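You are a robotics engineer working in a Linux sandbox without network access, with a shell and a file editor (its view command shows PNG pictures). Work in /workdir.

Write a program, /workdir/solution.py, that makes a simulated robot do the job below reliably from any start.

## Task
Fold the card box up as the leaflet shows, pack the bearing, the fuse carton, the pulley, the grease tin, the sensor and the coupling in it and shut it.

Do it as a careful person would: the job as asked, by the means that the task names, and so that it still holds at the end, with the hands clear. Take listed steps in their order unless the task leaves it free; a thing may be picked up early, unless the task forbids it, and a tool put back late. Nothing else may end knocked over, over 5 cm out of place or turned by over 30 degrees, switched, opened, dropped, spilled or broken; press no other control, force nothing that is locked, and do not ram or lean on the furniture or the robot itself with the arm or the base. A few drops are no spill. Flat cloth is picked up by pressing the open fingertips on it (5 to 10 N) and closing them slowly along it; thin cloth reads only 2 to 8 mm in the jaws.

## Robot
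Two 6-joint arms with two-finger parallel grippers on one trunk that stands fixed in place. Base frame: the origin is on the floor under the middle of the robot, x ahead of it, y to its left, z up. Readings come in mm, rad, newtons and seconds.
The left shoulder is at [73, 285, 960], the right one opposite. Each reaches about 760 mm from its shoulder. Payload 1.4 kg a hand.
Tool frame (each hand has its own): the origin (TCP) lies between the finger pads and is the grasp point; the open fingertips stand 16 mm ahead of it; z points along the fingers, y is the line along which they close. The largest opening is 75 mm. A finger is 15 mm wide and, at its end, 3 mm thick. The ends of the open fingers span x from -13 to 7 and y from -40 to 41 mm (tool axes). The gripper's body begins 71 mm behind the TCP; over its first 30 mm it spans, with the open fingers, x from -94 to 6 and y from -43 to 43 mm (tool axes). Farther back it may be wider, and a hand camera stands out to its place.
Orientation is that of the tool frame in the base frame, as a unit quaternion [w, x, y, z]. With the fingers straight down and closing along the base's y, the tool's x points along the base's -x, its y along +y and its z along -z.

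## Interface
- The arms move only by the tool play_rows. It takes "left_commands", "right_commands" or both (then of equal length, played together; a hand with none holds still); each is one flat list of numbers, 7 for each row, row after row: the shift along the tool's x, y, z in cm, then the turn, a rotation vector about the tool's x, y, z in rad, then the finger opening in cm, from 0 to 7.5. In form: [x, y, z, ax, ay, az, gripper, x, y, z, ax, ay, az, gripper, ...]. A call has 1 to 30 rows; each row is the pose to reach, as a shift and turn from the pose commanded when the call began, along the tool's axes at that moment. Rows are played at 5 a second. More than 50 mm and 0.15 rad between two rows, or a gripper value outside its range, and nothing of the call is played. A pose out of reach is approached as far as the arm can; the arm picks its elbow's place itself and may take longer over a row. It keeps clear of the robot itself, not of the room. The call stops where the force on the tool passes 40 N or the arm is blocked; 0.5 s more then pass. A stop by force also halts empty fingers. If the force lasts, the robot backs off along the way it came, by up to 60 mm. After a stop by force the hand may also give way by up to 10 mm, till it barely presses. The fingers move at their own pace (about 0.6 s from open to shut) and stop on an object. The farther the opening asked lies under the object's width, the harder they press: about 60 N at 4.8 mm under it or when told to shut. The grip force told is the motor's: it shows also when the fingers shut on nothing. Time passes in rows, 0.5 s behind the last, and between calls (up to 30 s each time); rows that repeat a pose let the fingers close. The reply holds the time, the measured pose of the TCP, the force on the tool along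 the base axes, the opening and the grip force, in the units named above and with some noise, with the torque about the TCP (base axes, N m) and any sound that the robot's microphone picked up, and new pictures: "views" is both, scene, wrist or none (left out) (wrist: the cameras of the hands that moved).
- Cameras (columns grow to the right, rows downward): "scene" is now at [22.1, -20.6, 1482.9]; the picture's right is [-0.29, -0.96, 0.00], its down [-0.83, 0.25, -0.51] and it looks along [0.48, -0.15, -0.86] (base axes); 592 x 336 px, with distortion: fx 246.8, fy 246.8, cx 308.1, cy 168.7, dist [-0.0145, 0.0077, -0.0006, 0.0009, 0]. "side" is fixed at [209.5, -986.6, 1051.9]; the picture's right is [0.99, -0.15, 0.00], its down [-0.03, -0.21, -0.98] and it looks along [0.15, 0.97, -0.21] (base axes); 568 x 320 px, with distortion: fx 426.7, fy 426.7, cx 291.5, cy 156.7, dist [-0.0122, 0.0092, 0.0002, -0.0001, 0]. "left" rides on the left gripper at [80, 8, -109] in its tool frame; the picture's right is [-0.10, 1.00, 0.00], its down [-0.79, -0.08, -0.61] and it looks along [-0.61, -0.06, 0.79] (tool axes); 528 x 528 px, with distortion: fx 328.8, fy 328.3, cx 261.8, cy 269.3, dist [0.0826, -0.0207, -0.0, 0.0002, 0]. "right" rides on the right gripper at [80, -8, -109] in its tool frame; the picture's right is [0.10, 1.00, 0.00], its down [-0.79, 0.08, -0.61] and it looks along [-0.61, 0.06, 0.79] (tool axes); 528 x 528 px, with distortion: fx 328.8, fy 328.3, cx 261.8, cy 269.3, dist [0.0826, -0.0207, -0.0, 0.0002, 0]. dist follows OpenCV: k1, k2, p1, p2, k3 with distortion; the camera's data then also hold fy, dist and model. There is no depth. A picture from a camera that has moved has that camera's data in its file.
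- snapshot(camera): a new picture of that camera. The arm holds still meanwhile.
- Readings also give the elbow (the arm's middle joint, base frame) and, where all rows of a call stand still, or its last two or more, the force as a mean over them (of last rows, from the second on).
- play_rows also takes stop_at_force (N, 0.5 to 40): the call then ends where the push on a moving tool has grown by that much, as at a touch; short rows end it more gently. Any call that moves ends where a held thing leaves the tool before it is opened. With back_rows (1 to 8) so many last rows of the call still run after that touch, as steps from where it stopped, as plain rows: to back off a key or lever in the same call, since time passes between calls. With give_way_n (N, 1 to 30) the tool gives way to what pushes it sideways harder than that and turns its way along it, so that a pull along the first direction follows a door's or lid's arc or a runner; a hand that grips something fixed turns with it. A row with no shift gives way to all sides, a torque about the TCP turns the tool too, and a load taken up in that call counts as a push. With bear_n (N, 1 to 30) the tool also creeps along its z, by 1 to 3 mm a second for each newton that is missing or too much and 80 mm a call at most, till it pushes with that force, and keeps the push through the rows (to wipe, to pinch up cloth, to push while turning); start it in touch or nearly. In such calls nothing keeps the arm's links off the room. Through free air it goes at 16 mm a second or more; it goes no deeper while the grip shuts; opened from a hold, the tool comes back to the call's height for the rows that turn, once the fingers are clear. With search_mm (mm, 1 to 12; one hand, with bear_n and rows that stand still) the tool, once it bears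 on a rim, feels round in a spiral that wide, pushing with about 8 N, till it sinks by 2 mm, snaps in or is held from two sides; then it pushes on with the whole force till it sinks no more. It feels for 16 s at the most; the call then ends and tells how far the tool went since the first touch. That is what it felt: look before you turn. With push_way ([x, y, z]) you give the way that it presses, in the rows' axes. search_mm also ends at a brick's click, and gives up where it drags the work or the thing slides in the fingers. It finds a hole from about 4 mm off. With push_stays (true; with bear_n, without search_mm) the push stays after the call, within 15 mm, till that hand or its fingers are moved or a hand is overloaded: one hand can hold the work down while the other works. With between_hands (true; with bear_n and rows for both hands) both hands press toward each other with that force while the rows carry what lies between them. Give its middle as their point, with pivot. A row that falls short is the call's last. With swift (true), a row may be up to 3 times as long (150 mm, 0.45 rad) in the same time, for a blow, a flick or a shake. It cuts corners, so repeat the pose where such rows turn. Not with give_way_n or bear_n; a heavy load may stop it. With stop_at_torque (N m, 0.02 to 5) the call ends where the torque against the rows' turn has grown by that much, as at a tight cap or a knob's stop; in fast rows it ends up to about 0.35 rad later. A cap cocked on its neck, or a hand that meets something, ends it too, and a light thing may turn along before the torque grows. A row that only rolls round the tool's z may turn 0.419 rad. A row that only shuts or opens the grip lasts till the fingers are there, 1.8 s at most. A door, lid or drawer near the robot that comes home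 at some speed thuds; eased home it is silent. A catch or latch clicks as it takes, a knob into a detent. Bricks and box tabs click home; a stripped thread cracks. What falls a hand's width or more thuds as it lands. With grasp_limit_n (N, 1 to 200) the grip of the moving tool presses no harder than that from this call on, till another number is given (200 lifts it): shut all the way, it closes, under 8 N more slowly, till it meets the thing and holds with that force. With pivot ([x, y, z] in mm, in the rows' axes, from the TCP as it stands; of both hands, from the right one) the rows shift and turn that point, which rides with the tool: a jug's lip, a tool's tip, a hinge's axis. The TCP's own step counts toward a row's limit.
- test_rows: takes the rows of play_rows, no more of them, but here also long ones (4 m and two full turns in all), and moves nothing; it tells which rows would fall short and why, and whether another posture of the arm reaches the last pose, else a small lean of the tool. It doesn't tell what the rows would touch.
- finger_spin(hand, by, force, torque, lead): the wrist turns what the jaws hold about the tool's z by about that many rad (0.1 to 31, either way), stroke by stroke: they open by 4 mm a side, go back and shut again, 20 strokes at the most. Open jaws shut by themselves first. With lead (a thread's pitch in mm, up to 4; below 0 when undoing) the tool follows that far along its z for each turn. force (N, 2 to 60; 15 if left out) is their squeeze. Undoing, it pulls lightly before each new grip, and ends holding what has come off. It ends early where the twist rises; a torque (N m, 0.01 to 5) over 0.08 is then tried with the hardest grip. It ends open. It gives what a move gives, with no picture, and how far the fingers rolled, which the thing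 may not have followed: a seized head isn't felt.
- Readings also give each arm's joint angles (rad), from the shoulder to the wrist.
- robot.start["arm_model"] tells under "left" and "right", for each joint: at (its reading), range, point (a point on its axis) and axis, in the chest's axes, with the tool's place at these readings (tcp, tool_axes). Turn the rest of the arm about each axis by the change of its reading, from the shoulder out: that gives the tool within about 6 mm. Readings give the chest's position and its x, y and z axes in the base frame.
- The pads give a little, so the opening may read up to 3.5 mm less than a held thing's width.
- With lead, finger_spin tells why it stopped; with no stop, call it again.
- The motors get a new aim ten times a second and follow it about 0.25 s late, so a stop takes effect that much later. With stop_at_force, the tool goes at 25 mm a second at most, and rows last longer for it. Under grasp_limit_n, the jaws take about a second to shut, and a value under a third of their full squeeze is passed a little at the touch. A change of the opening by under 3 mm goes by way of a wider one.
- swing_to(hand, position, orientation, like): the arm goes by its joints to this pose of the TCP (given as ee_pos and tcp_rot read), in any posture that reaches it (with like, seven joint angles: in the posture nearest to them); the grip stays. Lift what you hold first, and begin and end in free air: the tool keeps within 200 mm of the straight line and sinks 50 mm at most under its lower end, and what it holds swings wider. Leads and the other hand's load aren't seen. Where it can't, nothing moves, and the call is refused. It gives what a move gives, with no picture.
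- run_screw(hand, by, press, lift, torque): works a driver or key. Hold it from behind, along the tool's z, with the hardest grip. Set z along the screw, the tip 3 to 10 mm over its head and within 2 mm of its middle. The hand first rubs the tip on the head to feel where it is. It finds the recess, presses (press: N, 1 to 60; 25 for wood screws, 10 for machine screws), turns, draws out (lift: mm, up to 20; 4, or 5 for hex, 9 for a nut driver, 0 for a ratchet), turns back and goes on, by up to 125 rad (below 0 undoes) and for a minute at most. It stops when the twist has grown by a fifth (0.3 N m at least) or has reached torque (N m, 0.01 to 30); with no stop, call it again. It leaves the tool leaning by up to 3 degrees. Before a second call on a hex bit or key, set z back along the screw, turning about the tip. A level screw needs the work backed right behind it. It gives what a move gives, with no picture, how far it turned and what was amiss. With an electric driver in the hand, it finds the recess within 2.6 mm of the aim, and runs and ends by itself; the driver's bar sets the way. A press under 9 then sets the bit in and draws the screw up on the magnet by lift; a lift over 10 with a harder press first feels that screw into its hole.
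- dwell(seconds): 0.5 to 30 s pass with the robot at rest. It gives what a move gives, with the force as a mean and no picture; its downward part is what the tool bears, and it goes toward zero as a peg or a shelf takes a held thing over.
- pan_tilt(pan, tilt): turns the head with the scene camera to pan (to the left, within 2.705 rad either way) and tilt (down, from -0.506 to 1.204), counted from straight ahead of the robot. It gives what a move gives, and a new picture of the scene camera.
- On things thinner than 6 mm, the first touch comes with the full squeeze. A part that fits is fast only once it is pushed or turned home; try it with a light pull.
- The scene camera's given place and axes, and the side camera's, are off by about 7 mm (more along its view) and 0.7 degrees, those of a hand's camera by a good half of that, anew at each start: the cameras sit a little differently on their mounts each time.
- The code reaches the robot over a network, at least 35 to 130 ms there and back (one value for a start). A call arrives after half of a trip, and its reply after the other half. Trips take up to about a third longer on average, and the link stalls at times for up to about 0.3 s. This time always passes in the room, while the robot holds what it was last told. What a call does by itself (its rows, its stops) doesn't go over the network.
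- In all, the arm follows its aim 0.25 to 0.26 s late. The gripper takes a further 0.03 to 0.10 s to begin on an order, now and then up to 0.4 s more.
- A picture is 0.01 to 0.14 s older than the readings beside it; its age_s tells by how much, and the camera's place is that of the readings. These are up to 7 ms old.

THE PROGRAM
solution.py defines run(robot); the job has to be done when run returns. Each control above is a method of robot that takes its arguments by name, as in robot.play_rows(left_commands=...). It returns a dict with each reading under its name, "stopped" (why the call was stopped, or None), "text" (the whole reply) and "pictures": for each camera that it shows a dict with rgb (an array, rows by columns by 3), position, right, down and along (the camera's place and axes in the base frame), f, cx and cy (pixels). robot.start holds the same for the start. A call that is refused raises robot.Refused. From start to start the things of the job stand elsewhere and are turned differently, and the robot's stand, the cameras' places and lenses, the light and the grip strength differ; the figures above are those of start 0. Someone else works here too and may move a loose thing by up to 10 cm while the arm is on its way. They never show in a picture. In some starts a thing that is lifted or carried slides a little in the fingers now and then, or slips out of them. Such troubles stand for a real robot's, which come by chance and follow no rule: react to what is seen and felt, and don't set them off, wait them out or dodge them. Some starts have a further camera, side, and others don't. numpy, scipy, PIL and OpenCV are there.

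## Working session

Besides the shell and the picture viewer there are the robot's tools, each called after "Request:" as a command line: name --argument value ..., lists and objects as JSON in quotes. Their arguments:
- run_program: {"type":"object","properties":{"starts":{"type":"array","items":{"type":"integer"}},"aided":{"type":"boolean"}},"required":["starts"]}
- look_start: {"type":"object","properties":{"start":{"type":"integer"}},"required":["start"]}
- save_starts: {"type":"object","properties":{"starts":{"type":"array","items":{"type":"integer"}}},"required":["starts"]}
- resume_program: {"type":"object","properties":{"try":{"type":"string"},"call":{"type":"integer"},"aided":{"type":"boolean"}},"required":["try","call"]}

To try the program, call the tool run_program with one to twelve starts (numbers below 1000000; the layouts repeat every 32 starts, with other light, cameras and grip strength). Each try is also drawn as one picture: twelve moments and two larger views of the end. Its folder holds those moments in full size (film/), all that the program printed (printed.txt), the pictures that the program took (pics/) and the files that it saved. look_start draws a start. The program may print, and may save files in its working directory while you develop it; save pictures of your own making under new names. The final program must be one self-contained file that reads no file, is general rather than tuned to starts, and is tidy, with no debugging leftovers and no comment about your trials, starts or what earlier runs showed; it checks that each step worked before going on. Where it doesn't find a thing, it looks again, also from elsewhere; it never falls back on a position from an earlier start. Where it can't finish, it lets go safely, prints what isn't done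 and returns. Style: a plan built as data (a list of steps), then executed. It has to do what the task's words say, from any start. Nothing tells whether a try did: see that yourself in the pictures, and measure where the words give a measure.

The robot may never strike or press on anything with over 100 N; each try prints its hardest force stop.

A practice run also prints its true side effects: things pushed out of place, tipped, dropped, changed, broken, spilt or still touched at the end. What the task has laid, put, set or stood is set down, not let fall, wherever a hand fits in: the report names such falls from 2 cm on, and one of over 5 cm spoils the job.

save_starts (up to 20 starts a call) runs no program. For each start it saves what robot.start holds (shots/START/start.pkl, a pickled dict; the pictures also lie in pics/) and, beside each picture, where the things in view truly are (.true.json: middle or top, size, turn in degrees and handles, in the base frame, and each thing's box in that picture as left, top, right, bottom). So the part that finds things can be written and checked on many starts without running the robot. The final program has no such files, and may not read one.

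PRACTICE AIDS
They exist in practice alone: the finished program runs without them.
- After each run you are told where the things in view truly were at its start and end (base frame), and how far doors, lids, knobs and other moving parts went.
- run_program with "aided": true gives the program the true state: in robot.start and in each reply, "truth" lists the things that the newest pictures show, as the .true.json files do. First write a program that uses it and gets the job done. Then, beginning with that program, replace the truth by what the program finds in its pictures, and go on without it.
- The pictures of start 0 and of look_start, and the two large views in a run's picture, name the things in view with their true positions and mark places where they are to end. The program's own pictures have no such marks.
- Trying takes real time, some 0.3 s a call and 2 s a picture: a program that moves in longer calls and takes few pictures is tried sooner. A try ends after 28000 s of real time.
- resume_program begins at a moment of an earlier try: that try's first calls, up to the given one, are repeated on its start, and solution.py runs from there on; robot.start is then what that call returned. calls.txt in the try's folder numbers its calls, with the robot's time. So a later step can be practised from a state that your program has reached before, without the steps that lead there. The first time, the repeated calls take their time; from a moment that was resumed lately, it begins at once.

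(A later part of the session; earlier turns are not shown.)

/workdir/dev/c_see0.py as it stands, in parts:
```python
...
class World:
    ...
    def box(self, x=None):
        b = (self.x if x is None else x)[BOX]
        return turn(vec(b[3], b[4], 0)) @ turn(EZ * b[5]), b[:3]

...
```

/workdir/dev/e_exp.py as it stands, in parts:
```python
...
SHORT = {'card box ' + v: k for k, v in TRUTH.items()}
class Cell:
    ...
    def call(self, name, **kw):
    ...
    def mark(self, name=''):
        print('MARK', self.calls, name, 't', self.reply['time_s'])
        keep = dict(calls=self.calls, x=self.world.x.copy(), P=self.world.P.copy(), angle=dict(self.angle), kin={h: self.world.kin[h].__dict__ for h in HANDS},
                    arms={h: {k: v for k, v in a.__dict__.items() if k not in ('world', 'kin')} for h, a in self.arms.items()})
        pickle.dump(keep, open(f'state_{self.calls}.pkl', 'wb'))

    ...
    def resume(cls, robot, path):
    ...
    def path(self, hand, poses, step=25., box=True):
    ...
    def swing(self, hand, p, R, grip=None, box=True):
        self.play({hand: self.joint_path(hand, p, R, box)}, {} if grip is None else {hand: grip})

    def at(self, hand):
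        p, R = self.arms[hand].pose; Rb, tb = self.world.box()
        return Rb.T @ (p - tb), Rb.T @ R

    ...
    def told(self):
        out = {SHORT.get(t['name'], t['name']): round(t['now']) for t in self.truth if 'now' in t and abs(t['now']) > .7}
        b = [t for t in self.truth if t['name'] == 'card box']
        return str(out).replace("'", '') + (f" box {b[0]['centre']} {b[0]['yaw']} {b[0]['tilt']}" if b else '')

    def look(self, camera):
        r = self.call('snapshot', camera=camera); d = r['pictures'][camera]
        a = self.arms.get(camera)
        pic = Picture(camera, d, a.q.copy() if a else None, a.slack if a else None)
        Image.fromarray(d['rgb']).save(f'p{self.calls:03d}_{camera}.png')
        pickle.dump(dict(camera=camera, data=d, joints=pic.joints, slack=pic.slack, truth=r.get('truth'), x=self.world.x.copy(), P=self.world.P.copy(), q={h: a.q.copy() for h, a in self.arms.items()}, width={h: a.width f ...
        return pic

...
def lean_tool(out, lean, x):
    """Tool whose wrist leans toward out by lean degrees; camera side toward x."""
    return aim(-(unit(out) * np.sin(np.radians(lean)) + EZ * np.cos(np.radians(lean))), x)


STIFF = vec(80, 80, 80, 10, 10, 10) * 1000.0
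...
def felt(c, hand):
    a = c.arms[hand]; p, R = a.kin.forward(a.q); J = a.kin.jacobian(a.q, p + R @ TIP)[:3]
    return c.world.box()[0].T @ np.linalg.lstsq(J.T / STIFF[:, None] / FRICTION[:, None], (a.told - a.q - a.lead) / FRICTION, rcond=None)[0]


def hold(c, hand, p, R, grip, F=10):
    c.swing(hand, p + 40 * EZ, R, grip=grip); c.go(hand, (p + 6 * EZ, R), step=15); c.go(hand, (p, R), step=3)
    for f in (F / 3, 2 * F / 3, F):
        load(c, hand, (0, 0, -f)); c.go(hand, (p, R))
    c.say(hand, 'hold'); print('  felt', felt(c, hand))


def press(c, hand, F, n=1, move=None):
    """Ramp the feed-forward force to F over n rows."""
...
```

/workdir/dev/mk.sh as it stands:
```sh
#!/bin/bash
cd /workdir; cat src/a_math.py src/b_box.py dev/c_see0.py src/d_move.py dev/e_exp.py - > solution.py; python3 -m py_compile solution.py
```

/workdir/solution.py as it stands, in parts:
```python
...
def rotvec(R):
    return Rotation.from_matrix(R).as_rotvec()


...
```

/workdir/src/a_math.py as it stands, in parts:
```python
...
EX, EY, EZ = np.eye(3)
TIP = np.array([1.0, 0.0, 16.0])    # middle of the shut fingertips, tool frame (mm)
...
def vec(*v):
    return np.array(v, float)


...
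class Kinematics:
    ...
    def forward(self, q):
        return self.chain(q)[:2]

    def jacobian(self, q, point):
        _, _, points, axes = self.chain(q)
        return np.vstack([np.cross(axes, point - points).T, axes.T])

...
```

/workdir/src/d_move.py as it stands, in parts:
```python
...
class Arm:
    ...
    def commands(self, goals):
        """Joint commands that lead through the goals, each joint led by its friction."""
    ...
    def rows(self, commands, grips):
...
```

Request:
resume_program --try "010_start30" --call 49 --aided true

```text
start 30: the program ran to its end; ended at 151 s after 48 calls; force stops 0; side effects: spares is still touched; picture: runs/011_start30/film.png
truly, at the start (base frame, mm): card box middle [422.0, 59.0, 741.0], turned -92.0 degrees; bearing middle [550.0, -186.0, 752.0], turned 177.0 degrees; card box inside top [424.0, 59.0, 743.0], turned -92.0 degrees; fuse carton middle [461.0, -174.0, 753.0], turned 168.0 degrees; pulley middle [539.0, -265.0, 754.0], turned 172.0 degrees; grease tin middle [450.0, -253.0, 753.0], turned -176.0 degrees; sensor middle [524.0, -344.0, 753.0], turned 175.0 degrees; coupling middle [439.0, -332.0, 755.0], turned 172.0 degrees; card box inner wall middle [265.0, 65.0, 741.0], turned to 0.0 degrees (shut 90.0, open 0.0); card box wall top middle [293.0, 64.0, 741.0], turned to -0.0 degrees (shut 90.0, open 0.0); card box front wall middle [321.0, 63.0, 741.0], turned to -0.0 degrees (shut 90.0, open 0.0); card box right front ear middle [316.0, -53.0, 741.0], turned to -0.0 degrees (shut 90.0, open 0.0); card box right side middle [418.0, -57.0, 741.0], turned to 0.0 degrees (shut 90.0, open 0.0); card box left front ear middle [323.0, 179.0, 741.0], turned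 to -0.0 degrees (shut 90.0, open 0.0); spares tray middle [495.0, -259.0, 746.0], turned 172.0 degrees; card box left side middle [426.0, 176.0, 741.0], turned to 0.0 degrees (shut 90.0, open 0.0)
truly, at the end (base frame, mm): card box middle [422.0, 59.0, 741.0], turned -92.0 degrees; card box inside top [423.0, 59.0, 743.0], turned -92.0 degrees; fuse carton middle [461.0, -174.0, 753.0], turned 168.0 degrees; grease tin middle [450.0, -253.0, 753.0], turned -176.0 degrees; coupling middle [439.0, -332.0, 755.0], turned 172.0 degrees; card box left side middle [425.0, 175.0, 741.0], turned to 0.0 degrees (shut 90.0, open 0.0); card box right side middle [418.0, -57.0, 741.0], turned to 0.1 degrees (shut 90.0, open 0.0); card box back wall middle [523.0, 55.0, 741.0], turned to 0.1 degrees (shut 90.0, open 0.0); card box front wall middle [320.0, 62.0, 741.0], turned to 0.0 degrees (shut 90.0, open 0.0); card box left front ear middle [323.0, 178.0, 742.0], turned to 0.1 degrees (shut 90.0, open 0.0); card box right back ear middle [518.0, -61.0, 742.0], turned to 0.1 degrees (shut 90.0, open 0.0); card box left back ear middle [526.0, 171.0, 742.0], turned to 0.2 degrees (shut 90.0, open 0.0); card box right front ear middle [315.0, -54.0, 742.0], turned to 0.0 degrees (shut 90.0, open 0.0); card box wall top middle [292.0, 63.0, 742.0], turned to -0.0 degrees (shut 90.0, open 0.0); card box inner wall middle [265.0, 64.0, 742.0], turned to -0.0 degrees (shut 90.0, open 0.0); card box lid middle [619.0, 52.0, 742.0], turned to -0.0 degrees (shut 90.0, open 0.0)
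truly, parts that move: card box inner wall turns from 90 (shut) to 0 (open) degrees: 0 at the start, 0 to 0 on the way, -0 at the end; card box wall top turns from 90 (shut) to 0 (open) degrees: -0 at the start, -0 to -0 on the way, -0 at the end; card box front wall turns from 90 (shut) to 0 (open) degrees: -0 at the start, -0 to -0 on the way, 0 at the end; card box right front ear turns from 90 (shut) to 0 (open) degrees: -0 at the start, -0 to -0 on the way, 0 at the end; card box right side turns from 90 (shut) to 0 (open) degrees: 0 at the start, 0 to 0.1 on the way, 0.1 at the end; card box left front ear turns from 90 (shut) to 0 (open) degrees: -0 at the start, -0 to 0.1 on the way, 0.1 at the end; card box left side turns from 90 (shut) to 0 (open) degrees: 0 at the start, -0.1 to 11.2 on the way, 0 at the end; card box left back ear turns from 90 (shut) to 0 (open) degrees: 0 at the start, 0 to 0.2 on the way, 0.2 at the end
41.1] [ 0.5  0.  -0.3] tang 0.4 {} box [422.0, 59.0, 741.0] -92.0 0
80 [-96.   -1.9  42.3] [ 1.2  0.1 -0.6] tang 1.1 {} box [422.0, 59.0, 741.0] -92.0 0
90 [-96.   -2.8  43.5] [ 2.5  0.1 -1.8] tang 2.5 {} box [422.0, 59.0, 741.0] -92.0 0
released [-121.9    0.9   41.2] {} box [422.0, 59.0, 741.0] -92.0 0
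5 [-129.6   -2.7    5.5] [-0.2  0.4  1.2] tang 1.2 {} box [422.0, 59.0, 741.0] -92.0 0
20 [-125.6   -0.4   16. ] [-0.1  0.2  0.7] tang 0.6 {} box [422.0, 59.0, 741.0] -92.0 0
35 [-118.9   -0.9   24. ] [0.1 0.2 1.2] tang 1.0 {} box [422.0, 59.0, 741.0] -92.0 0
50 [-110.4   -0.6   32.4] [0.4 0.3 0.4] tang 0.6 {} box [422.0, 59.0, 741.0] -92.0 0
65 [-101.2    1.9   38.2] [ 0.5 -0.   0.1] tang 0.5 {} box [422.0, 59.0, 741.0] -92.0 0
80 [-96.7  -1.7  40.8] [1.3 0.1 0.3] tang 1.3 {} box [422.0, 59.0, 741.0] -92.0 0
95 [-96.2  -2.3  41.7] [ 2.9 -0.3 -0.9] tang 3.0 {} box [422.0, 59.0, 741.0] -92.0 0
   !! 82 ['left hand out of reach, approached as far as the arm can: row 1 (row 1: the arm would meet the other arm; short by 4.0 mm and 0.0 rad)']
110 [-96.1  -2.1  41.7] [ 4.4 -0.9 -2. ] tang 4.8 {} box [422.0, 59.0, 741.0] -92.0 0
released [-138.3    1.7   41.7] {} box [422.0, 59.0, 741.0] -92.0 0
5 [-146.     0.3    8.6] [ 2.1 -0.6 -1.4] tang -1.2 {} box [422.0, 59.0, 741.0] -92.0 0
20 [-141.5    0.2   19.6] [ 2.1 -0.6 -1.3] tang -0.5 {} box [422.0, 59.0, 741.0] -92.0 0
35 [-134.6   -0.7   28.9] [ 2.3 -0.4 -1.5] tang 0.1 {} box [422.0, 59.0, 741.0] -92.0 0
50 [-126.2   -1.    35.7] [ 2.4 -0.4 -1. ] tang 1.2 {} box [422.0, 59.0, 741.0] -92.0 0
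65 [-115.7    0.9   43.1] [ 2.6 -0.6 -2.1] tang 1.4 {} box [422.0, 59.0, 741.0] -92.0 0
80 [-105.8    1.    46.6] [ 2.7 -0.7 -2.1] tang 2.3 {} box [422.0, 59.0, 741.0] -92.0 0
95 [-95.5  -0.3  45.6] [ 2.8 -0.7 -2.5] tang 3.0 {} box [422.0, 59.0, 741.0] -92.0 0
110 [-95.   -2.3  47.5] [ 4.7 -0.6 -6.3] tang 6.6 {} box [422.0, 59.0, 741.0] -92.0 0
   !! 93 ['left hand out of reach, approached as far as the arm can: row 1 (row 1: the arm would meet the other arm; short by 8.0 mm and 0.017 rad)']
125 [-94.9  -2.3  47.6] [ 6.2 -0.9 -8.5] tang 9.9 {} box [422.0, 59.0, 741.0] -92.0 0
   !! 94 ['left hand out of reach, approached as far as the arm can: row 1 (row 1: the arm would meet the other arm; short by 3.0 mm and 0.0 rad)']
130 [-94.6  -2.5  47.6] [ 6.5 -1.  -9.4] tang 11.0 {} box [422.0, 59.0, 741.0] -92.0 0
released [-150.5   -6.4   60. ] {} box [422.0, 59.0, 741.0] -92.0 0
{} box [422.0, 59.0, 741.0] -92.0 0
MARK 97  t 150.7
```

```bash
cd /workdir; head -30 runs/011_start30/printed.txt; python3 dev/mont.py /tmp/m0.png 2 runs/011_start30/film/11*.png runs/011_start30/p097_left.png; cat dev/mont.py
```

```text
13 [-137.2   -2.    10.1] [5.5 0.2 5.1] tang 6.5 {side_l: 11} box [422.0, 59.0, 741.0] -92.0 0
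12 [-137.3   -2.2    9.6] [5.5 0.1 5.2] tang 6.5 {side_l: 11} box [422.0, 59.0, 741.0] -92.0 0
12 [-137.2   -2.     9.8] [5.5 0.1 5. ] tang 6.3 {side_l: 11} box [422.0, 59.0, 741.0] -92.0 0
12 [-137.1   -2.5    9.9] [5.6 0.1 4.7] tang 6.1 {side_l: 11} box [422.0, 59.0, 741.0] -92.0 0
12 [-113.2   -9.4   13.1] [1.1 1.  4.2] tang 4.3 {} box [422.0, 59.0, 741.0] -92.0 0
31 [-95.4  -0.6  31.8] [0.1 0.  1.8] tang 1.5 {} box [422.0, 59.0, 741.0] -92.0 0
released [-112.1    2.3   30.6] {} box [422.0, 59.0, 741.0] -92.0 0
MARK 57  t 97.8
5 [-131.5   -1.2    5.6] [0.1 0.2 0.9] tang 0.9 {} box [422.0, 59.0, 741.0] -92.0 0
20 [-128.2    0.9   16. ] [0.5 0.1 0.3] tang 0.5 {} box [422.0, 59.0, 741.0] -92.0 0
35 [-122.4    1.2   25.3] [0.6 0.  0.4] tang 0.7 {} box [422.0, 59.0, 741.0] -92.0 0
50 [-113.2    1.6   34. ] [ 0.7 -0.   0.3] tang 0.7 {} box [422.0, 59.0, 741.0] -92.0 0
60 [-106.9    0.6   36.8] [0.7 0.  1.3] tang 1.2 {} box [422.0, 59.0, 741.0] -92.0 0
released [-129.7   -0.4   33.8] {} box [422.0, 59.0, 741.0] -92.0 0
5 [-132.4   -1.     5.1] [0.1 0.2 0.8] tang 0.8 {} box [422.0, 59.0, 741.0] -92.0 0
20 [-128.1   -0.4   15.4] [0.3 0.2 0.9] tang 0.9 {} box [422.0, 59.0, 741.0] -92.0 0
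35 [-120.2    0.2   26.1] [0.2 0.1 0.8] tang 0.8 {} box [422.0, 59.0, 741.0] -92.0 0
50 [-111.3    0.2   34.2] [0.4 0.2 0.3] tang 0.5 {} box [422.0, 59.0, 741.0] -92.0 0
65 [-100.2    2.1   41.1] [ 0.5  0.  -0.3] tang 0.4 {} box [422.0, 59.0, 741.0] -92.0 0
80 [-96.   -1.9  42.3] [ 1.2  0.1 -0.6] tang 1.1 {} box [422.0, 59.0, 741.0] -92.0 0
90 [-96.   -2.8  43.5] [ 2.5  0.1 -1.8] tang 2.5 {} box [422.0, 59.0, 741.0] -92.0 0
released [-121.9    0.9   41.2] {} box [422.0, 59.0, 741.0] -92.0 0
5 [-129.6   -2.7    5.5] [-0.2  0.4  1.2] tang 1.2 {} box [422.0, 59.0, 741.0] -92.0 0
20 [-125.6   -0.4   16. ] [-0.1  0.2  0.7] tang 0.6 {} box [422.0, 59.0, 741.0] -92.0 0
35 [-118.9   -0.9   24. ] [0.1 0.2 1.2] tang 1.0 {} box [422.0, 59.0, 741.0] -92.0 0
50 [-110.4   -0.6   32.4] [0.4 0.3 0.4] tang 0.6 {} box [422.0, 59.0, 741.0] -92.0 0
65 [-101.2    1.9   38.2] [ 0.5 -0.   0.1] tang 0.5 {} box [422.0, 59.0, 741.0] -92.0 0
80 [-96.7  -1.7  40.8] [1.3 0.1 0.3] tang 1.3 {} box [422.0, 59.0, 741.0] -92.0 0
95 [-96.2  -2.3  41.7] [ 2.9 -0.3 -0.9] tang 3.0 {} box [422.0, 59.0, 741.0] -92.0 0
   !! 82 ['left hand out of reach, approached as far as the arm can: row 1 (row 1: the arm would meet the other arm; short by 4.0 mm and 0.0 rad)']
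import sys
from PIL import Image, ImageDraw
out=sys.argv[1]; cols=int(sys.argv[2]); fs=sys.argv[3:]
rot=False; sc=1
while fs and fs[0].startswith('-'):
    if fs[0]=='-r': rot=True
    else: sc=float(fs[0][2:])
    fs=fs[1:]
ims=[Image.open(f).convert('RGB') for f in fs]
if rot: ims=[i.rotate(180) if i.width==i.height else i for i in ims]
ims=[i.resize((int(i.width*sc),int(i.height*sc)),Image.LANCZOS) for i in ims]
w=max(i.width for i in ims);h=max(i.height for i in ims)
W=Image.new('RGB',(w*cols,h*((len(ims)+cols-1)//cols)))
for k,(i,f) in enumerate(zip(ims,fs)):
    ImageDraw.Draw(i).text((3,3),f.split('/')[-1][:-4],fill=(255,0,0))
    W.paste(i,((k%cols)*w,(k//cols)*h))
W.save(out)
```

View /workdir/runs/011_start30/film.png

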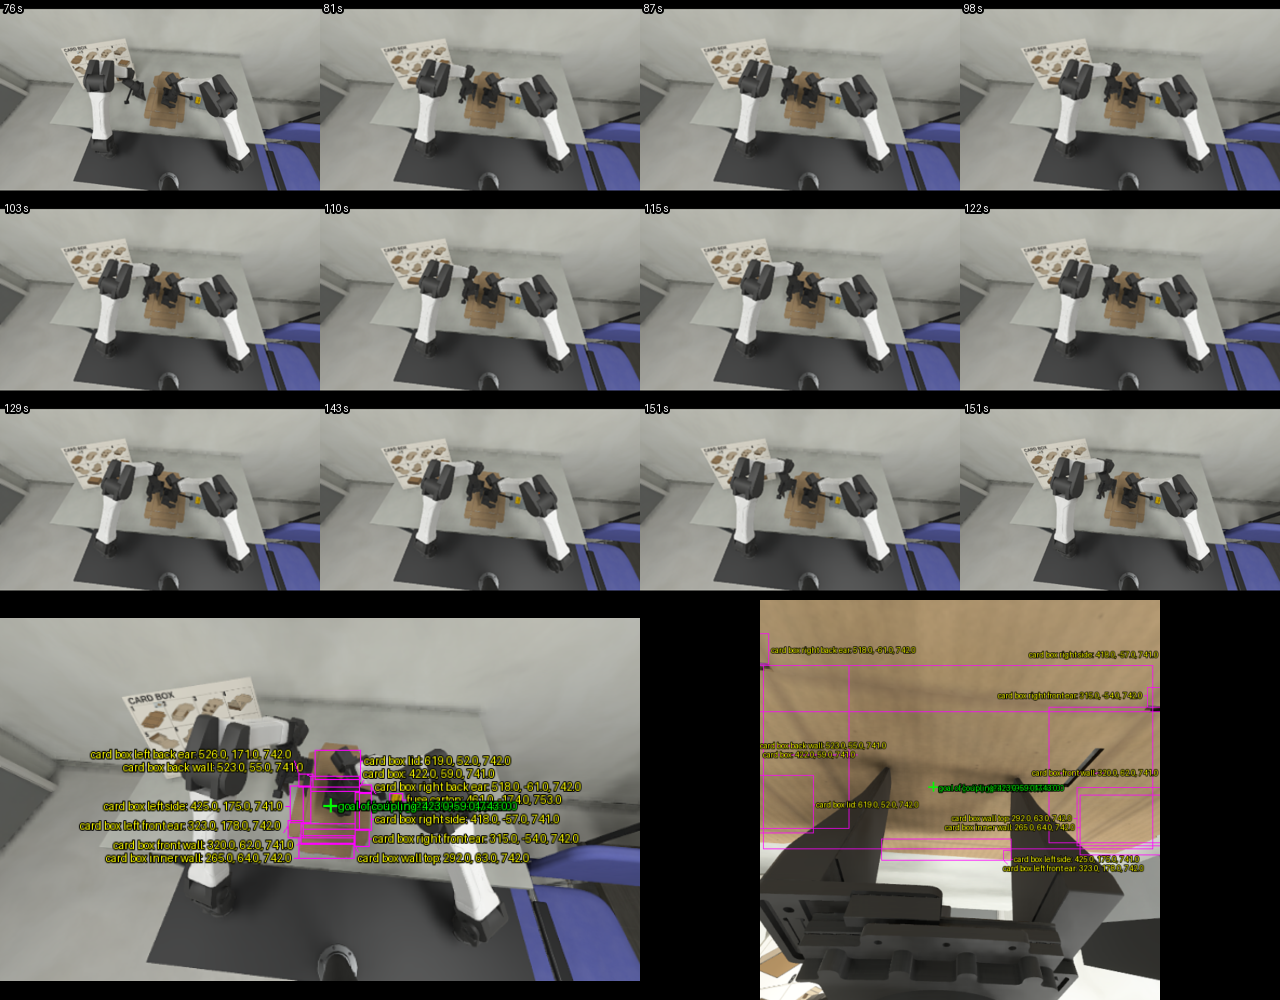

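```bash
cd /workdir; cat dev/grip.py; ls runs/004_start3/pics runs/005_start3/pics; sed -n '/^def run/,$p' runs/005_start3/solution.py
```

```text
exec(open('dev/base0.py').read());exec(open('dev/flat.py').read())
log,C=pickle.load(open('runs/005_start3/log.pkl','rb'))
out=[]
last=None;k=0
for n,kw,r in log:
    if n=='play_rows': last=r
    if n=='snapshot' and kw['camera']=='right':
        p=r['pictures']['right'];a=np.array(last['left_ee_pos']);B=q2R(last['left_tcp_rot'])
        print(k,B.T@(p['position']-a))
        u,v=np.meshgrid(np.arange(-110,110,.4),np.arange(-200,40,.4))
        if k in(1,4): X=np.stack([u,u*0+(-37 if k==1 else 0),v],-1)
        elif k in(5,6): X=np.stack([u*0,u,v],-1)
        else: k+=1;continue
        uv=projc(p,(X@B.T+a-p['position'])@camR(p)).astype(np.float32)
        im=cv2.remap(p['rgb'],uv[...,0],uv[...,1],cv2.INTER_CUBIC);im=(255*(im/255.)**.5).astype(np.uint8)
        for x in range(0,550,25):
            for y in range(0,600,25):cv2.circle(im,(x,y),1,(255,0,0) if x==275 or y==500 else (0,0,255),-1)
        out.append(im);k+=1
Image.fromarray(np.vstack([np.hstack(out[:2]),np.hstack(out[2:])])).save('/tmp/a.png')
runs/004_start3/pics:
000_left.json
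000_left.png
000_right.json
000_right.png
000_scene.json
000_scene.png
000_side.json
000_side.png
057_left.json
057_left.png
061_left.json
061_left.png
065_left.json
065_left.png
069_left.json
069_left.png
072_left.json
072_left.png
076_left.json
076_left.png
079_left.json
079_left.png
083_left.json
083_left.png
086_left.json
086_left.png
090_left.json
090_left.png
093_left.json
093_left.png
097_left.json
097_left.png
100_left.json
100_left.png
104_left.json
104_left.png
107_left.json
107_left.png
111_left.json
111_left.png
114_left.json
114_left.png
118_left.json
118_left.png
121_left.json
121_left.png
125_left.json
125_left.png
128_left.json
128_left.png
132_left.json
132_left.png
135_left.json
135_left.png
139_left.json
139_left.png

runs/005_start3/pics:
000_left.json
000_left.png
000_right.json
000_right.png
000_scene.json
000_scene.png
000_side.json
000_side.png
006_right.json
006_right.png
007_left.json
007_left.png
009_right.json
009_right.png
010_left.json
010_left.png
013_right.json
013_right.png
014_left.json
014_left.png
016_right.json
016_right.png
017_left.json
017_left.png
019_right.json
019_right.png
020_left.json
020_left.png
023_right.json
023_right.png
024_left.json
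024_left.png
026_right.json
026_right.png
027_left.json
027_left.png
def run(robot):
    L=Logger(robot); r=Rob(L); C=[]
    K={h:Kin(robot.start,h) for h in('left','right')}
    def go(h,p,R=None,**kw):
        q,e=K[h].ik(np.array(p,float),R,np.array(r.last[h+'_joint angles'])[K[h].I]);print(q,e)
        r.go(h,np.array(p,float),R,**kw); C.append((len(L.log)-1,h,r.cmd[h]))
    go('right',[380,-250,960],DOWN)
    go('left',[400,130,900],DOWN)
    R=rz(70)@ry(-70)@DOWN
    go('right',[330,-140,1000],R)
    for yaw,g in [(0,75),(-45,75),(-90,75),(-90,0),(0,0),(60,0),(90,75)]:
        go('left',[400,60,900],rz(yaw)@DOWN,g=g);L.snapshot(camera='right');L.snapshot(camera='left')
    L.save(C)
```

```bash
cd /workdir; python3 dev/grip.py; python3 dev/mont.py /tmp/m0.png 3 -r runs/005_start3/pics/0{06,09,13,16,19,23}_right.png
```

```text
0 [ 105.6  -328.67  -56.08]
1 [-150.39 -309.33  -57.48]
2 [-325.26 -112.89  -69.92]
3 [-325.48 -111.95  -69.21]
4 [ 100.34 -324.85  -67.2 ]
5 [332.23 -74.15 -67.59]
6 [331.1   94.37 -67.38]
```

View /tmp/a.png

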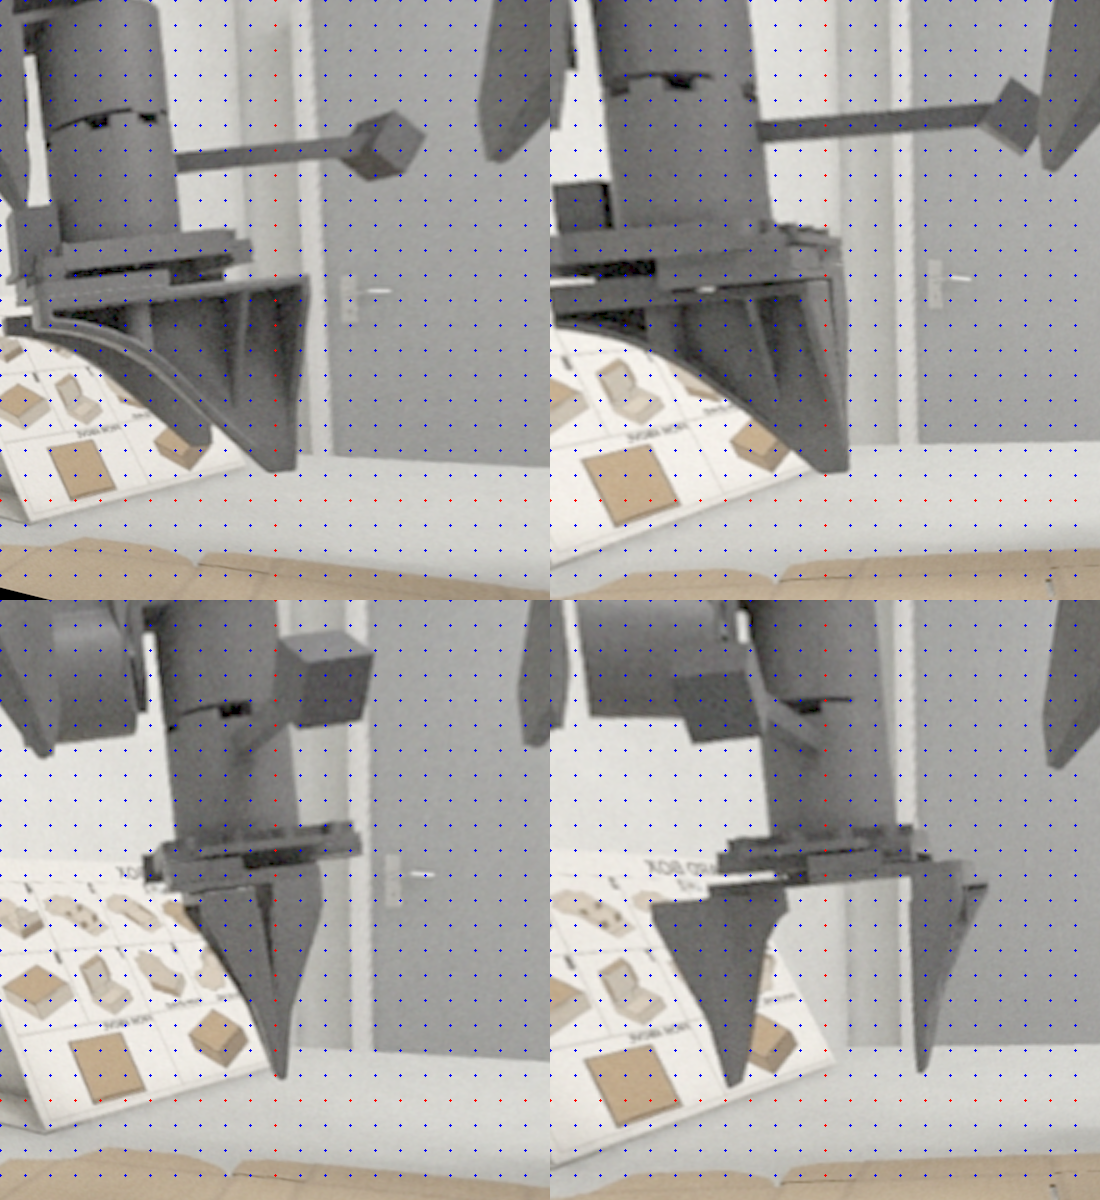

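View /tmp/m0.png

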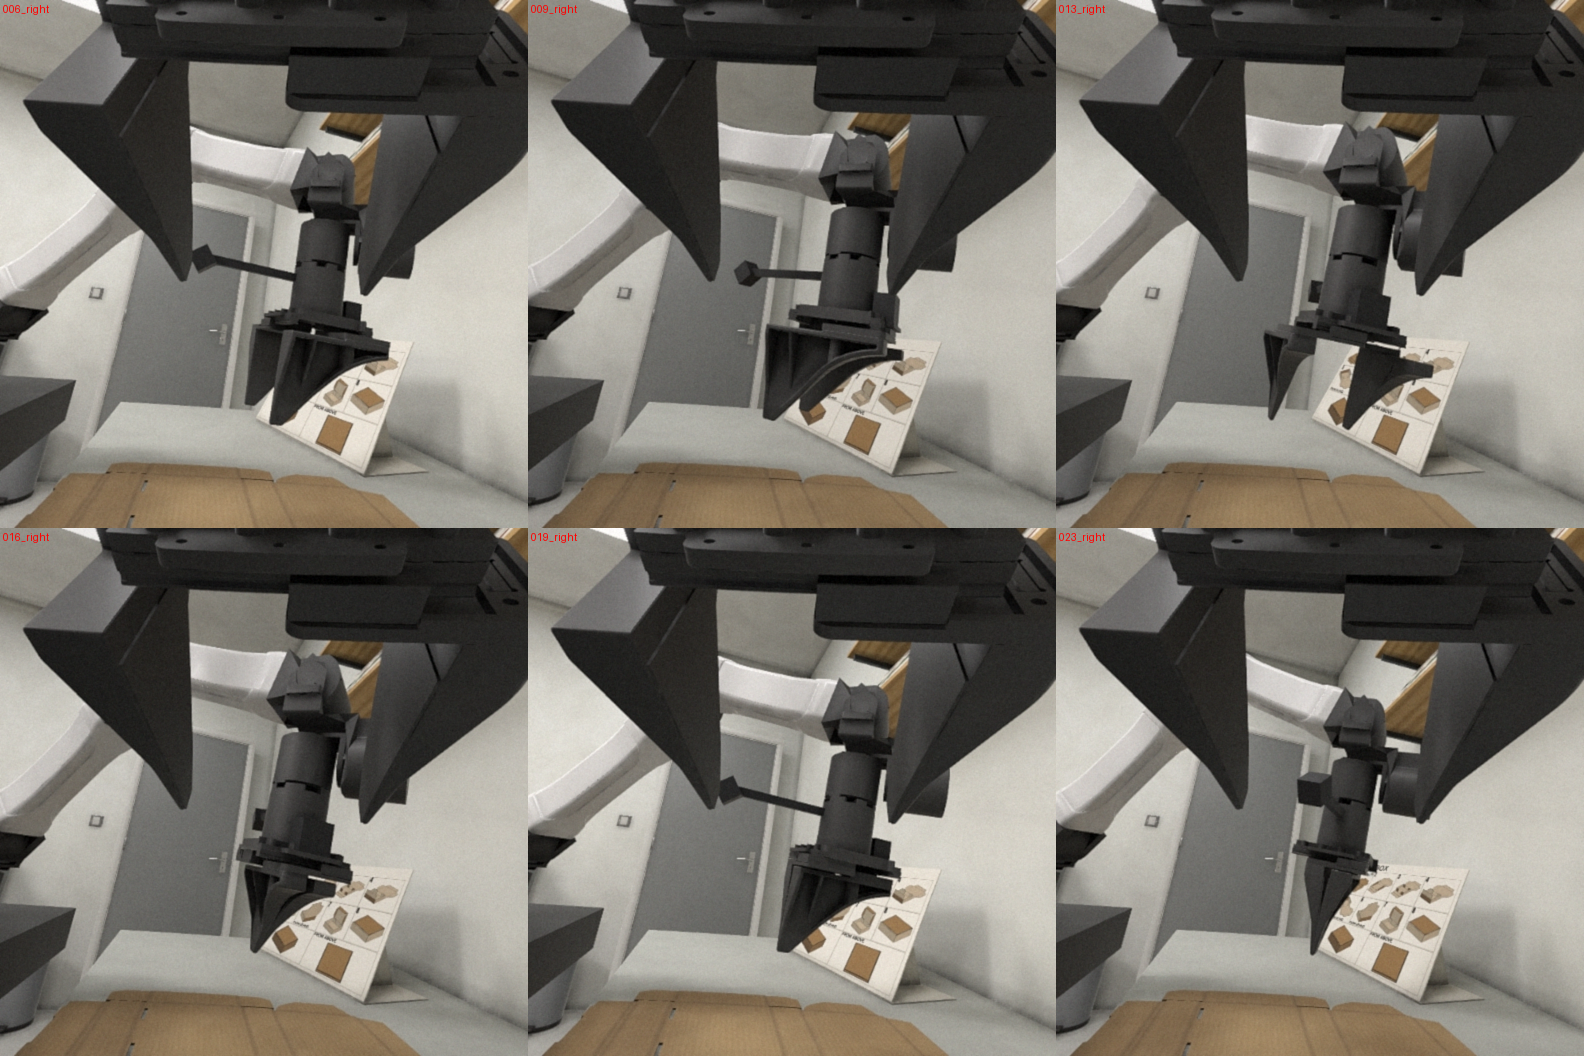

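```bash
cd /workdir; cat >> dev/e_exp.py <<'EOF'


def both(c, h, p, R, F, step=3):
    press(c, h, F, 1, c.path(h, [(p, R)], step))


def now(c, name):
    return ([t['now'] for t in c.truth if SHORT.get(t['name'], t['name']) == name] + [None])[0]


def stroke(c, h, way, **kw):
    """way: list of (p, R, F[, grip]); one row each at least, forces ramped."""
    a = c.arms[h]; cmd = []; grips = []; Rb = c.world.box()[0]
    for p, R, F, *g in way:
        goals = c.path(h, [(p, R)], kw.get('step', 8)); old = a.push.copy()
        P, Q = a.kin.forward(goals[-1]); new = a.kin.jacobian(goals[-1], P + Q @ TIP)[:3].T @ (Rb @ np.array(F, float)) / STIFF
        n = max(len(goals), int(np.ceil(np.abs(new - old).max() / .05))); goals += [goals[-1]] * (n - len(goals))
        g0 = a.grip
        for i, q in enumerate(goals):
            a.push = old + (new - old) * (i + 1) / n; cmd += a.commands([q])
            if g: a.grip = g0 + (g[0] - g0) * (i + 1) / n
            grips.append(a.grip)
    kw.pop('step', None)
    for i in range(0, len(cmd), 30):
        c.call('play_rows', **{h + '_commands': a.rows(cmd[i:i + 30], grips[i:i + 30])}, **kw)
EOF
dev/mk.sh <<'EOF'
def run(robot):
    c = Cell.resume(robot, '/workdir/runs/007_start30/state_34.pkl'); h = 'left'
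    p, R = c.at('right'); stroke(c, 'right', [(p + 40 * EZ, R, (0, 0, 0))], step=15)
    hold(c, 'right', vec(-20, 0, 4), lean_tool(EX, 38, -EY), 0, 26)
    G = 30; R = lean_tool(-EX, 3, -EY); o = R[:, 1] * np.sign(R[0, 1]) * G / 2
    H = vec(-91.5, 0, 0)
    def arc(th, r): t = np.radians(th); return H + r * vec(-np.cos(t), 0, np.sin(t))
    def dn(th): t = np.radians(th); return vec(-np.cos(t), 0, np.sin(t)), vec(np.sin(t), 0, np.cos(t))
    def say(x): print(x, c.at(h)[0] - o, felt(c, h), c.told())
    stroke(c, h, [(vec(-152, 0, 30) + o, R, (0, 0, 0), G), (vec(-150, 0, 6) + o, R, (0, 0, 0)), (vec(-148, 0, 0) + o, R, (0, 0, -1.5))]); say('down')
    stroke(c, h, [(vec(-140, 0, 0) + o, R, (1, 0, -1.5)), (vec(-140, 0, 0) + o, R, (10, 0, -1))]); say('in')
    c.mark()
    for ths in ((2, 6), (10, 14), (18, 22), (26, 30), (35, 40, 45)):
        stroke(c, h, [(arc(th, 49) + o, R, -10 * min(1, 1.6 - th / 40) * dn(th)[0] + min(1 + th / 5, 4.5) * dn(th)[1]) for th in ths]); say(ths)
    def release():
        p = c.at(h)[0] - o
        stroke(c, h, [(p + o, R, (0, 0, 0)), (vec(min(p[0] - 20, -125), 0, max(p[2] - 15, 6)) + o, R, (0, 0, 0))]); say('released')
    if now(c, 'side_l') > 20:
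        for th in (60, 90, 110, 130):
            cur = now(c, 'side_l')
            way = [(arc(cur - 10, 42) - 3 * EX + o, R, (0, 0, 0))]
            for a in list(np.arange(cur + 5, th, 12)) + [th]:
                way.append((arc(a, 44) + o if a <= 90 else vec(arc(a, 49)[0], 0, arc(a, 49)[2] - 8) + o, R, 4 * dn(a)[1] * [1, 1, a < 90]))
            stroke(c, h, way[th == 60:]); say(th); release()
            if th == 60: c.mark()
    c.call('dwell', seconds=10); c.look(h); print(c.told()); c.mark()
EOF
```

```text
(no output)
```

Request:
resume_program --try "007_start30" --call 34 --aided true

```text
start 30: the program crashed; ended at 83 s after 5 calls; force stops 0; side effects: none; picture: runs/012_start30/film.png
truly, at the start (base frame, mm): card box middle [422.0, 59.0, 741.0], turned -92.0 degrees; bearing middle [550.0, -186.0, 752.0], turned 177.0 degrees; card box inside top [424.0, 59.0, 743.0], turned -92.0 degrees; fuse carton middle [461.0, -174.0, 753.0], turned 168.0 degrees; pulley middle [539.0, -265.0, 754.0], turned 172.0 degrees; grease tin middle [450.0, -253.0, 753.0], turned -176.0 degrees; sensor middle [524.0, -344.0, 753.0], turned 175.0 degrees; coupling middle [439.0, -332.0, 755.0], turned 172.0 degrees; card box inner wall middle [265.0, 65.0, 741.0], turned to 0.0 degrees (shut 90.0, open 0.0); card box wall top middle [293.0, 64.0, 741.0], turned to -0.0 degrees (shut 90.0, open 0.0); card box front wall middle [321.0, 63.0, 741.0], turned to -0.0 degrees (shut 90.0, open 0.0); card box right front ear middle [316.0, -53.0, 741.0], turned to -0.0 degrees (shut 90.0, open 0.0); card box right side middle [418.0, -57.0, 741.0], turned to 0.0 degrees (shut 90.0, open 0.0); card box left front ear middle [323.0, 179.0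, 741.0], turned to -0.0 degrees (shut 90.0, open 0.0); spares tray middle [495.0, -259.0, 746.0], turned 172.0 degrees; card box left side middle [426.0, 176.0, 741.0], turned to 0.0 degrees (shut 90.0, open 0.0)
truly, at the end (base frame, mm): card box middle [418.0, 56.0, 741.0], turned -92.0 degrees; card box inside top [419.0, 56.0, 743.0], turned -92.0 degrees; fuse carton middle [461.0, -174.0, 753.0], turned 168.0 degrees; pulley middle [539.0, -265.0, 754.0], turned 172.0 degrees; grease tin middle [450.0, -253.0, 753.0], turned -176.0 degrees; coupling middle [439.0, -332.0, 755.0], turned 172.0 degrees; card box left side middle [422.0, 173.0, 742.0], turned to 0.0 degrees (shut 90.0, open 0.0); card box back wall middle [519.0, 53.0, 741.0], turned to 0.0 degrees (shut 90.0, open 0.0); card box left back ear middle [522.0, 169.0, 742.0], turned to 0.0 degrees (shut 90.0, open 0.0); card box front wall middle [316.0, 60.0, 742.0], turned to -0.0 degrees (shut 90.0, open 0.0); card box left front ear middle [319.0, 176.0, 742.0], turned to 0.0 degrees (shut 90.0, open 0.0); card box right side middle [414.0, -60.0, 742.0], turned to 0.0 degrees (shut 90.0, open 0.0); card box wall top middle [289.0, 61.0, 742.0], turned to -0.0 degrees (shut 90.0, open 0.0); card box right back ear middle [514.0, -63.0, 742.0], turned to 0.0 degrees (shut 90.0, open 0.0); card box inner wall middle [261.0, 62.0, 741.0], turned to -0.0 degrees (shut 90.0, open 0.0); card box right front ear middle [311.0, -56.0, 742.0], turned to 0.0 degrees (shut 90.0, open 0.0)
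truly, parts that move: card box inner wall turns from 90 (shut) to 0 (open) degrees: 0 at the start, 0 to 0 on the way, -0 at the end; card box wall top turns from 90 (shut) to 0 (open) degrees: -0 at the start, -0 to -0 on the way, -0 at the end; card box front wall turns from 90 (shut) to 0 (open) degrees: -0 at the start, -0 to -0 on the way, -0 at the end; card box right front ear turns from 90 (shut) to 0 (open) degrees: -0 at the start, -0 to -0 on the way, 0 at the end; card box right side turns from 90 (shut) to 0 (open) degrees: 0 at the start, 0 to 0 on the way, 0 at the end; card box left front ear turns from 90 (shut) to 0 (open) degrees: -0 at the start, -0 to -0 on the way, 0 at the end; card box left side turns from 90 (shut) to 0 (open) degrees: 0 at the start, 0 to 0 on the way, 0 at the end; card box left back ear turns from 90 (shut) to 0 (open) degrees: 0 at the start, 0 to 0 on the way, 0 at the end
Traceback (most recent call last):
  File "solution.py", line 641, in run
    hold(c, 'right', vec(-20, 0, 4), lean_tool(EX, 38, -EY), 0, 26)
    ~~~~^^^^^^^^^^^^^^^^^^^^^^^^^^^^^^^^^^^^^^^^^^^^^^^^^^^^^^^^^^^
  File "solution.py", line 601, in hold
    load(c, hand, (0, 0, -f)); c.go(hand, (p, R))
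                               ~~~~^^^^^^^^^^^^^^
  File "solution.py", line 528, in go
    self.play({hand: self.path(hand, poses, step, box)}, {} if grip is None else {hand: grip}, **kw)
    ~~~~~~~~~^^^^^^^^^^^^^^^^^^^^^^^^^^^^^^^^^^^^^^^^^^^^^^^^^^^^^^^^^^^^^^^^^^^^^^^^^^^^^^^^^^^^^^^
  File "solution.py", line 502, in play
    self.call('play_rows', **{h + '_commands': self.arms[h].rows(cmd[h][i:i + 30], gr[h][i:i + 30]) for h in cmd}, **kw)
    ~~~~~~~~~^^^^^^^^^^^^^^^^^^^^^^^^^^^^^^^^^^^^^^^^^^^^^^^^^^^^^^^^^^^^^^^^^^^^^^^^^^^^^^^^^^^^^^^^^^^^^^^^^^^^^^^^^^^
  File "solution.py", line 471, in call
    r = getattr(self.robot, name)(**kw); self.calls += 1
Refused: row 1 steps farther than a row can; nothing moved
```

```bash
cd /workdir; cat >> dev/e_exp.py <<'EOF'


def send(c, h, cmd, grips, **kw):
    a = c.arms[h]; out = []; gs = []; q0 = a.told
    for q, g in zip(cmd, grips):
        (p0, R0), (p1, R1) = a.kin.forward(q0), a.kin.forward(q)
        n = int(max(1, np.ceil(np.linalg.norm(p1 - p0) / 42), np.ceil(np.linalg.norm(rotvec(R0.T @ R1)) / .13)))
        out += [q0 + (q - q0) * (i + 1) / n for i in range(n)]; gs += [g] * n; q0 = q
    for i in range(0, len(out), 30):
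        c.call('play_rows', **{h + '_commands': a.rows(out[i:i + 30], gs[i:i + 30])}, **kw)


def stroke(c, h, way, step=8, **kw):
    """way: list of (p, R, F[, grip]); one row each at least, forces ramped."""
    a = c.arms[h]; cmd = []; grips = []; Rb = c.world.box()[0]
    for p, R, F, *g in way:
        goals = c.path(h, [(p, R)], step); old = a.push.copy()
        P, Q = a.kin.forward(goals[-1]); new = a.kin.jacobian(goals[-1], P + Q @ TIP)[:3].T @ (Rb @ (np.array(F, float) + np.zeros(3))) / STIFF
        n = max(len(goals), int(np.ceil(np.abs(new - old).max() / .07))); goals += [goals[-1]] * (n - len(goals))
        if g: a.grip = g[0]
        for i, q in enumerate(goals):
            a.push = old + (new - old) * (i + 1) / n; cmd += a.commands([q]); grips.append(a.grip)
    send(c, h, cmd, grips, **kw)


def hold(c, hand, p, R, grip, F=10):
    c.swing(hand, p + 40 * EZ, R, grip=grip)
    stroke(c, hand, [(p + 8 * EZ, R, 0), (p + 4 * EZ, R, 0), (p, R, 0), (p, R, -EZ * 2), (p, R, -EZ * F)])
    c.say(hand, 'hold'); print('  felt', felt(c, hand))


def unhold(c, hand, up=60):
    a = c.arms[hand]; Rb, tb = c.world.box(); p, R = a.aimed; p, R = Rb.T @ (p - tb), Rb.T @ R
    stroke(c, hand, [(p, R, 0), (p + 3 * EZ, R, EZ), (p + 10 * EZ, R, EZ), (p + up * EZ, R, 0)], step=20)
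EOF
sed -n '/^def run/,$p' solution.py | sed "s/p, R = c.at('right'); stroke.*/unhold(c, 'right'); print(c.told())/" > /tmp/run.py; dev/mk.sh < /tmp/run.py; cp /tmp/run.py /tmp/run_prev.py
```

```text
(no output)
```

Request:
resume_program --try "007_start30" --call 34 --aided true

```text
start 30: the program ran to its end; ended at 105 s after 12 calls; force stops 0; side effects: spares is still touched; picture: runs/013_start30/film.png
truly, at the start (base frame, mm): card box middle [422.0, 59.0, 741.0], turned -92.0 degrees; bearing middle [550.0, -186.0, 752.0], turned 177.0 degrees; card box inside top [424.0, 59.0, 743.0], turned -92.0 degrees; fuse carton middle [461.0, -174.0, 753.0], turned 168.0 degrees; pulley middle [539.0, -265.0, 754.0], turned 172.0 degrees; grease tin middle [450.0, -253.0, 753.0], turned -176.0 degrees; sensor middle [524.0, -344.0, 753.0], turned 175.0 degrees; coupling middle [439.0, -332.0, 755.0], turned 172.0 degrees; card box inner wall middle [265.0, 65.0, 741.0], turned to 0.0 degrees (shut 90.0, open 0.0); card box wall top middle [293.0, 64.0, 741.0], turned to -0.0 degrees (shut 90.0, open 0.0); card box front wall middle [321.0, 63.0, 741.0], turned to -0.0 degrees (shut 90.0, open 0.0); card box right front ear middle [316.0, -53.0, 741.0], turned to -0.0 degrees (shut 90.0, open 0.0); card box right side middle [418.0, -57.0, 741.0], turned to 0.0 degrees (shut 90.0, open 0.0); card box left front ear middle [323.0, 179.0, 741.0], turned to -0.0 degrees (shut 90.0, open 0.0); spares tray middle [495.0, -259.0, 746.0], turned 172.0 degrees; card box left side middle [426.0, 176.0, 741.0], turned to 0.0 degrees (shut 90.0, open 0.0)
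truly, at the end (base frame, mm): card box middle [422.0, 47.0, 741.0], turned -91.0 degrees; bearing middle [550.0, -186.0, 752.0], turned 177.0 degrees; card box inside top [424.0, 47.0, 743.0], turned -91.0 degrees; fuse carton middle [461.0, -174.0, 753.0], turned 168.0 degrees; grease tin middle [450.0, -253.0, 753.0], turned -176.0 degrees; coupling middle [439.0, -332.0, 755.0], turned 172.0 degrees; card box left side middle [424.0, 164.0, 741.0], turned to 0.0 degrees (shut 90.0, open 0.0); card box front wall middle [321.0, 49.0, 742.0], turned to 0.0 degrees (shut 90.0, open 0.0); card box back wall middle [523.0, 46.0, 741.0], turned to 0.0 degrees (shut 90.0, open 0.0); card box left back ear middle [524.0, 162.0, 742.0], turned to 0.2 degrees (shut 90.0, open 0.0); card box left front ear middle [321.0, 165.0, 742.0], turned to 0.0 degrees (shut 90.0, open 0.0); card box wall top middle [293.0, 49.0, 742.0], turned to -0.0 degrees (shut 90.0, open 0.0); card box right side middle [420.0, -69.0, 742.0], turned to 0.1 degrees (shut 90.0, open 0.0); card box inner wall middle [265.0, 50.0, 742.0], turned to -0.0 degrees (shut 90.0, open 0.0); card box right back ear middle [521.0, -70.0, 742.0], turned to 0.2 degrees (shut 90.0, open 0.0); card box right front ear middle [318.0, -67.0, 742.0], turned to 0.0 degrees (shut 90.0, open 0.0)
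truly, parts that move: card box inner wall turns from 90 (shut) to 0 (open) degrees: 0 at the start, 0 to 0 on the way, -0 at the end; card box wall top turns from 90 (shut) to 0 (open) degrees: -0 at the start, -0 to -0 on the way, -0 at the end; card box front wall turns from 90 (shut) to 0 (open) degrees: -0 at the start, -0 to 0.1 on the way, 0 at the end; card box right front ear turns from 90 (shut) to 0 (open) degrees: -0 at the start, -0 to -0 on the way, 0 at the end; card box right side turns from 90 (shut) to 0 (open) degrees: 0 at the start, 0 to 0.1 on the way, 0.1 at the end; card box left front ear turns from 90 (shut) to 0 (open) degrees: -0 at the start, -0 to -0 on the way, 0 at the end; card box left side turns from 90 (shut) to 0 (open) degrees: 0 at the start, 0 to 0.1 on the way, 0 at the end; card box left back ear turns from 90 (shut) to 0 (open) degrees: 0 at the start, 0 to 0.2 on the way, 0.2 at the end
{} box [422.0, 59.0, 741.0] -92.0 0
   !! 37 ['stops so far: 1', 'stopped in row 11 (right hand): the arm was blocked; the commanded pose is now the measured one']
37 hold right at [-22.8  -8.2   4.7] aim [-20.   0.   4.] F [ 0.9 -2.3  1.2] w 0.0 {} box [421.0, 60.0, 741.0] -92.0 0
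  felt [  1.1   0.3 -26.3]
   !! 38 ['stops so far: 1']
down [-152.5    0.2    1.6] [ 0.6 -0.2 -0.2] {} box [421.0, 60.0, 741.0] -92.0 0
   !! 39 ['stops so far: 1']
in [-128.    -2.3    3.5] [ 7.7  0.2 -0.8] {} box [422.0, 50.0, 741.0] -91.0 0
MARK 39  t 89.5
   !! 40 ['stops so far: 1']
(2, 6) [-93.8  -3.5  16.8] [1.7 0.9 1.5] {} box [422.0, 47.0, 741.0] -91.0 0
   !! 41 ['stops so far: 1']
(10, 14) [-88.1   2.   25.1] [1.3 0.2 1. ] {} box [422.0, 47.0, 741.0] -91.0 0
   !! 42 ['stops so far: 1']
(18, 22) [-84.3   3.4  28.6] [ 1.1 -0.1  1.6] {} box [422.0, 47.0, 741.0] -91.0 0
   !! 43 ['stops so far: 1']
(26, 30) [-85.3   1.7  32.4] [ 0.5 -0.   1.3] {} box [422.0, 47.0, 741.0] -91.0 0
   !! 44 ['stops so far: 1']
(35, 40, 45) [-93.6   1.7  42.1] [ 0.6  0.1 -0.2] {} box [422.0, 47.0, 741.0] -91.0 0
   !! 45 ['stops so far: 1']
{} box [422.0, 47.0, 741.0] -91.0 0
MARK 46  t 105.1
```

```bash
cd /workdir; cat runs/013_start30/printed.txt
```

```text
{} box [422.0, 59.0, 741.0] -92.0 0
   !! 37 ['stops so far: 1', 'stopped in row 11 (right hand): the arm was blocked; the commanded pose is now the measured one']
37 hold right at [-22.8  -8.2   4.7] aim [-20.   0.   4.] F [ 0.9 -2.3  1.2] w 0.0 {} box [421.0, 60.0, 741.0] -92.0 0
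  felt [  1.1   0.3 -26.3]
   !! 38 ['stops so far: 1']
down [-152.5    0.2    1.6] [ 0.6 -0.2 -0.2] {} box [421.0, 60.0, 741.0] -92.0 0
   !! 39 ['stops so far: 1']
in [-128.    -2.3    3.5] [ 7.7  0.2 -0.8] {} box [422.0, 50.0, 741.0] -91.0 0
MARK 39  t 89.5
   !! 40 ['stops so far: 1']
(2, 6) [-93.8  -3.5  16.8] [1.7 0.9 1.5] {} box [422.0, 47.0, 741.0] -91.0 0
   !! 41 ['stops so far: 1']
(10, 14) [-88.1   2.   25.1] [1.3 0.2 1. ] {} box [422.0, 47.0, 741.0] -91.0 0
   !! 42 ['stops so far: 1']
(18, 22) [-84.3   3.4  28.6] [ 1.1 -0.1  1.6] {} box [422.0, 47.0, 741.0] -91.0 0
   !! 43 ['stops so far: 1']
(26, 30) [-85.3   1.7  32.4] [ 0.5 -0.   1.3] {} box [422.0, 47.0, 741.0] -91.0 0
   !! 44 ['stops so far: 1']
(35, 40, 45) [-93.6   1.7  42.1] [ 0.6  0.1 -0.2] {} box [422.0, 47.0, 741.0] -91.0 0
   !! 45 ['stops so far: 1']
{} box [422.0, 47.0, 741.0] -91.0 0
MARK 46  t 105.1
```

```bash
cd /workdir; sed -e "s/hold(c, 'right', vec(-20, 0, 4), lean_tool(EX, 38, -EY), 0, 26)/hold(c, 'right', vec(5, 0, 3), lean_tool(EX, 10, -EY), 0, 23)/" -e "s/(10, 0, -1)/(8.5, 0, -1)/" -e "s/-10 \* min/-8.5 * min/" /tmp/run_prev.py > /tmp/run.py; dev/mk.sh < /tmp/run.py; cat > dev/last.sh <<'EOF'
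#!/bin/bash
cd /workdir; d=$(ls -d runs/* | tail -1); echo $d; grep -v "stops so far: [0-9]*'\]" $d/printed.txt | cut -c1-260; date
EOF
chmod +x dev/last.sh
```

```text
(no output)
```

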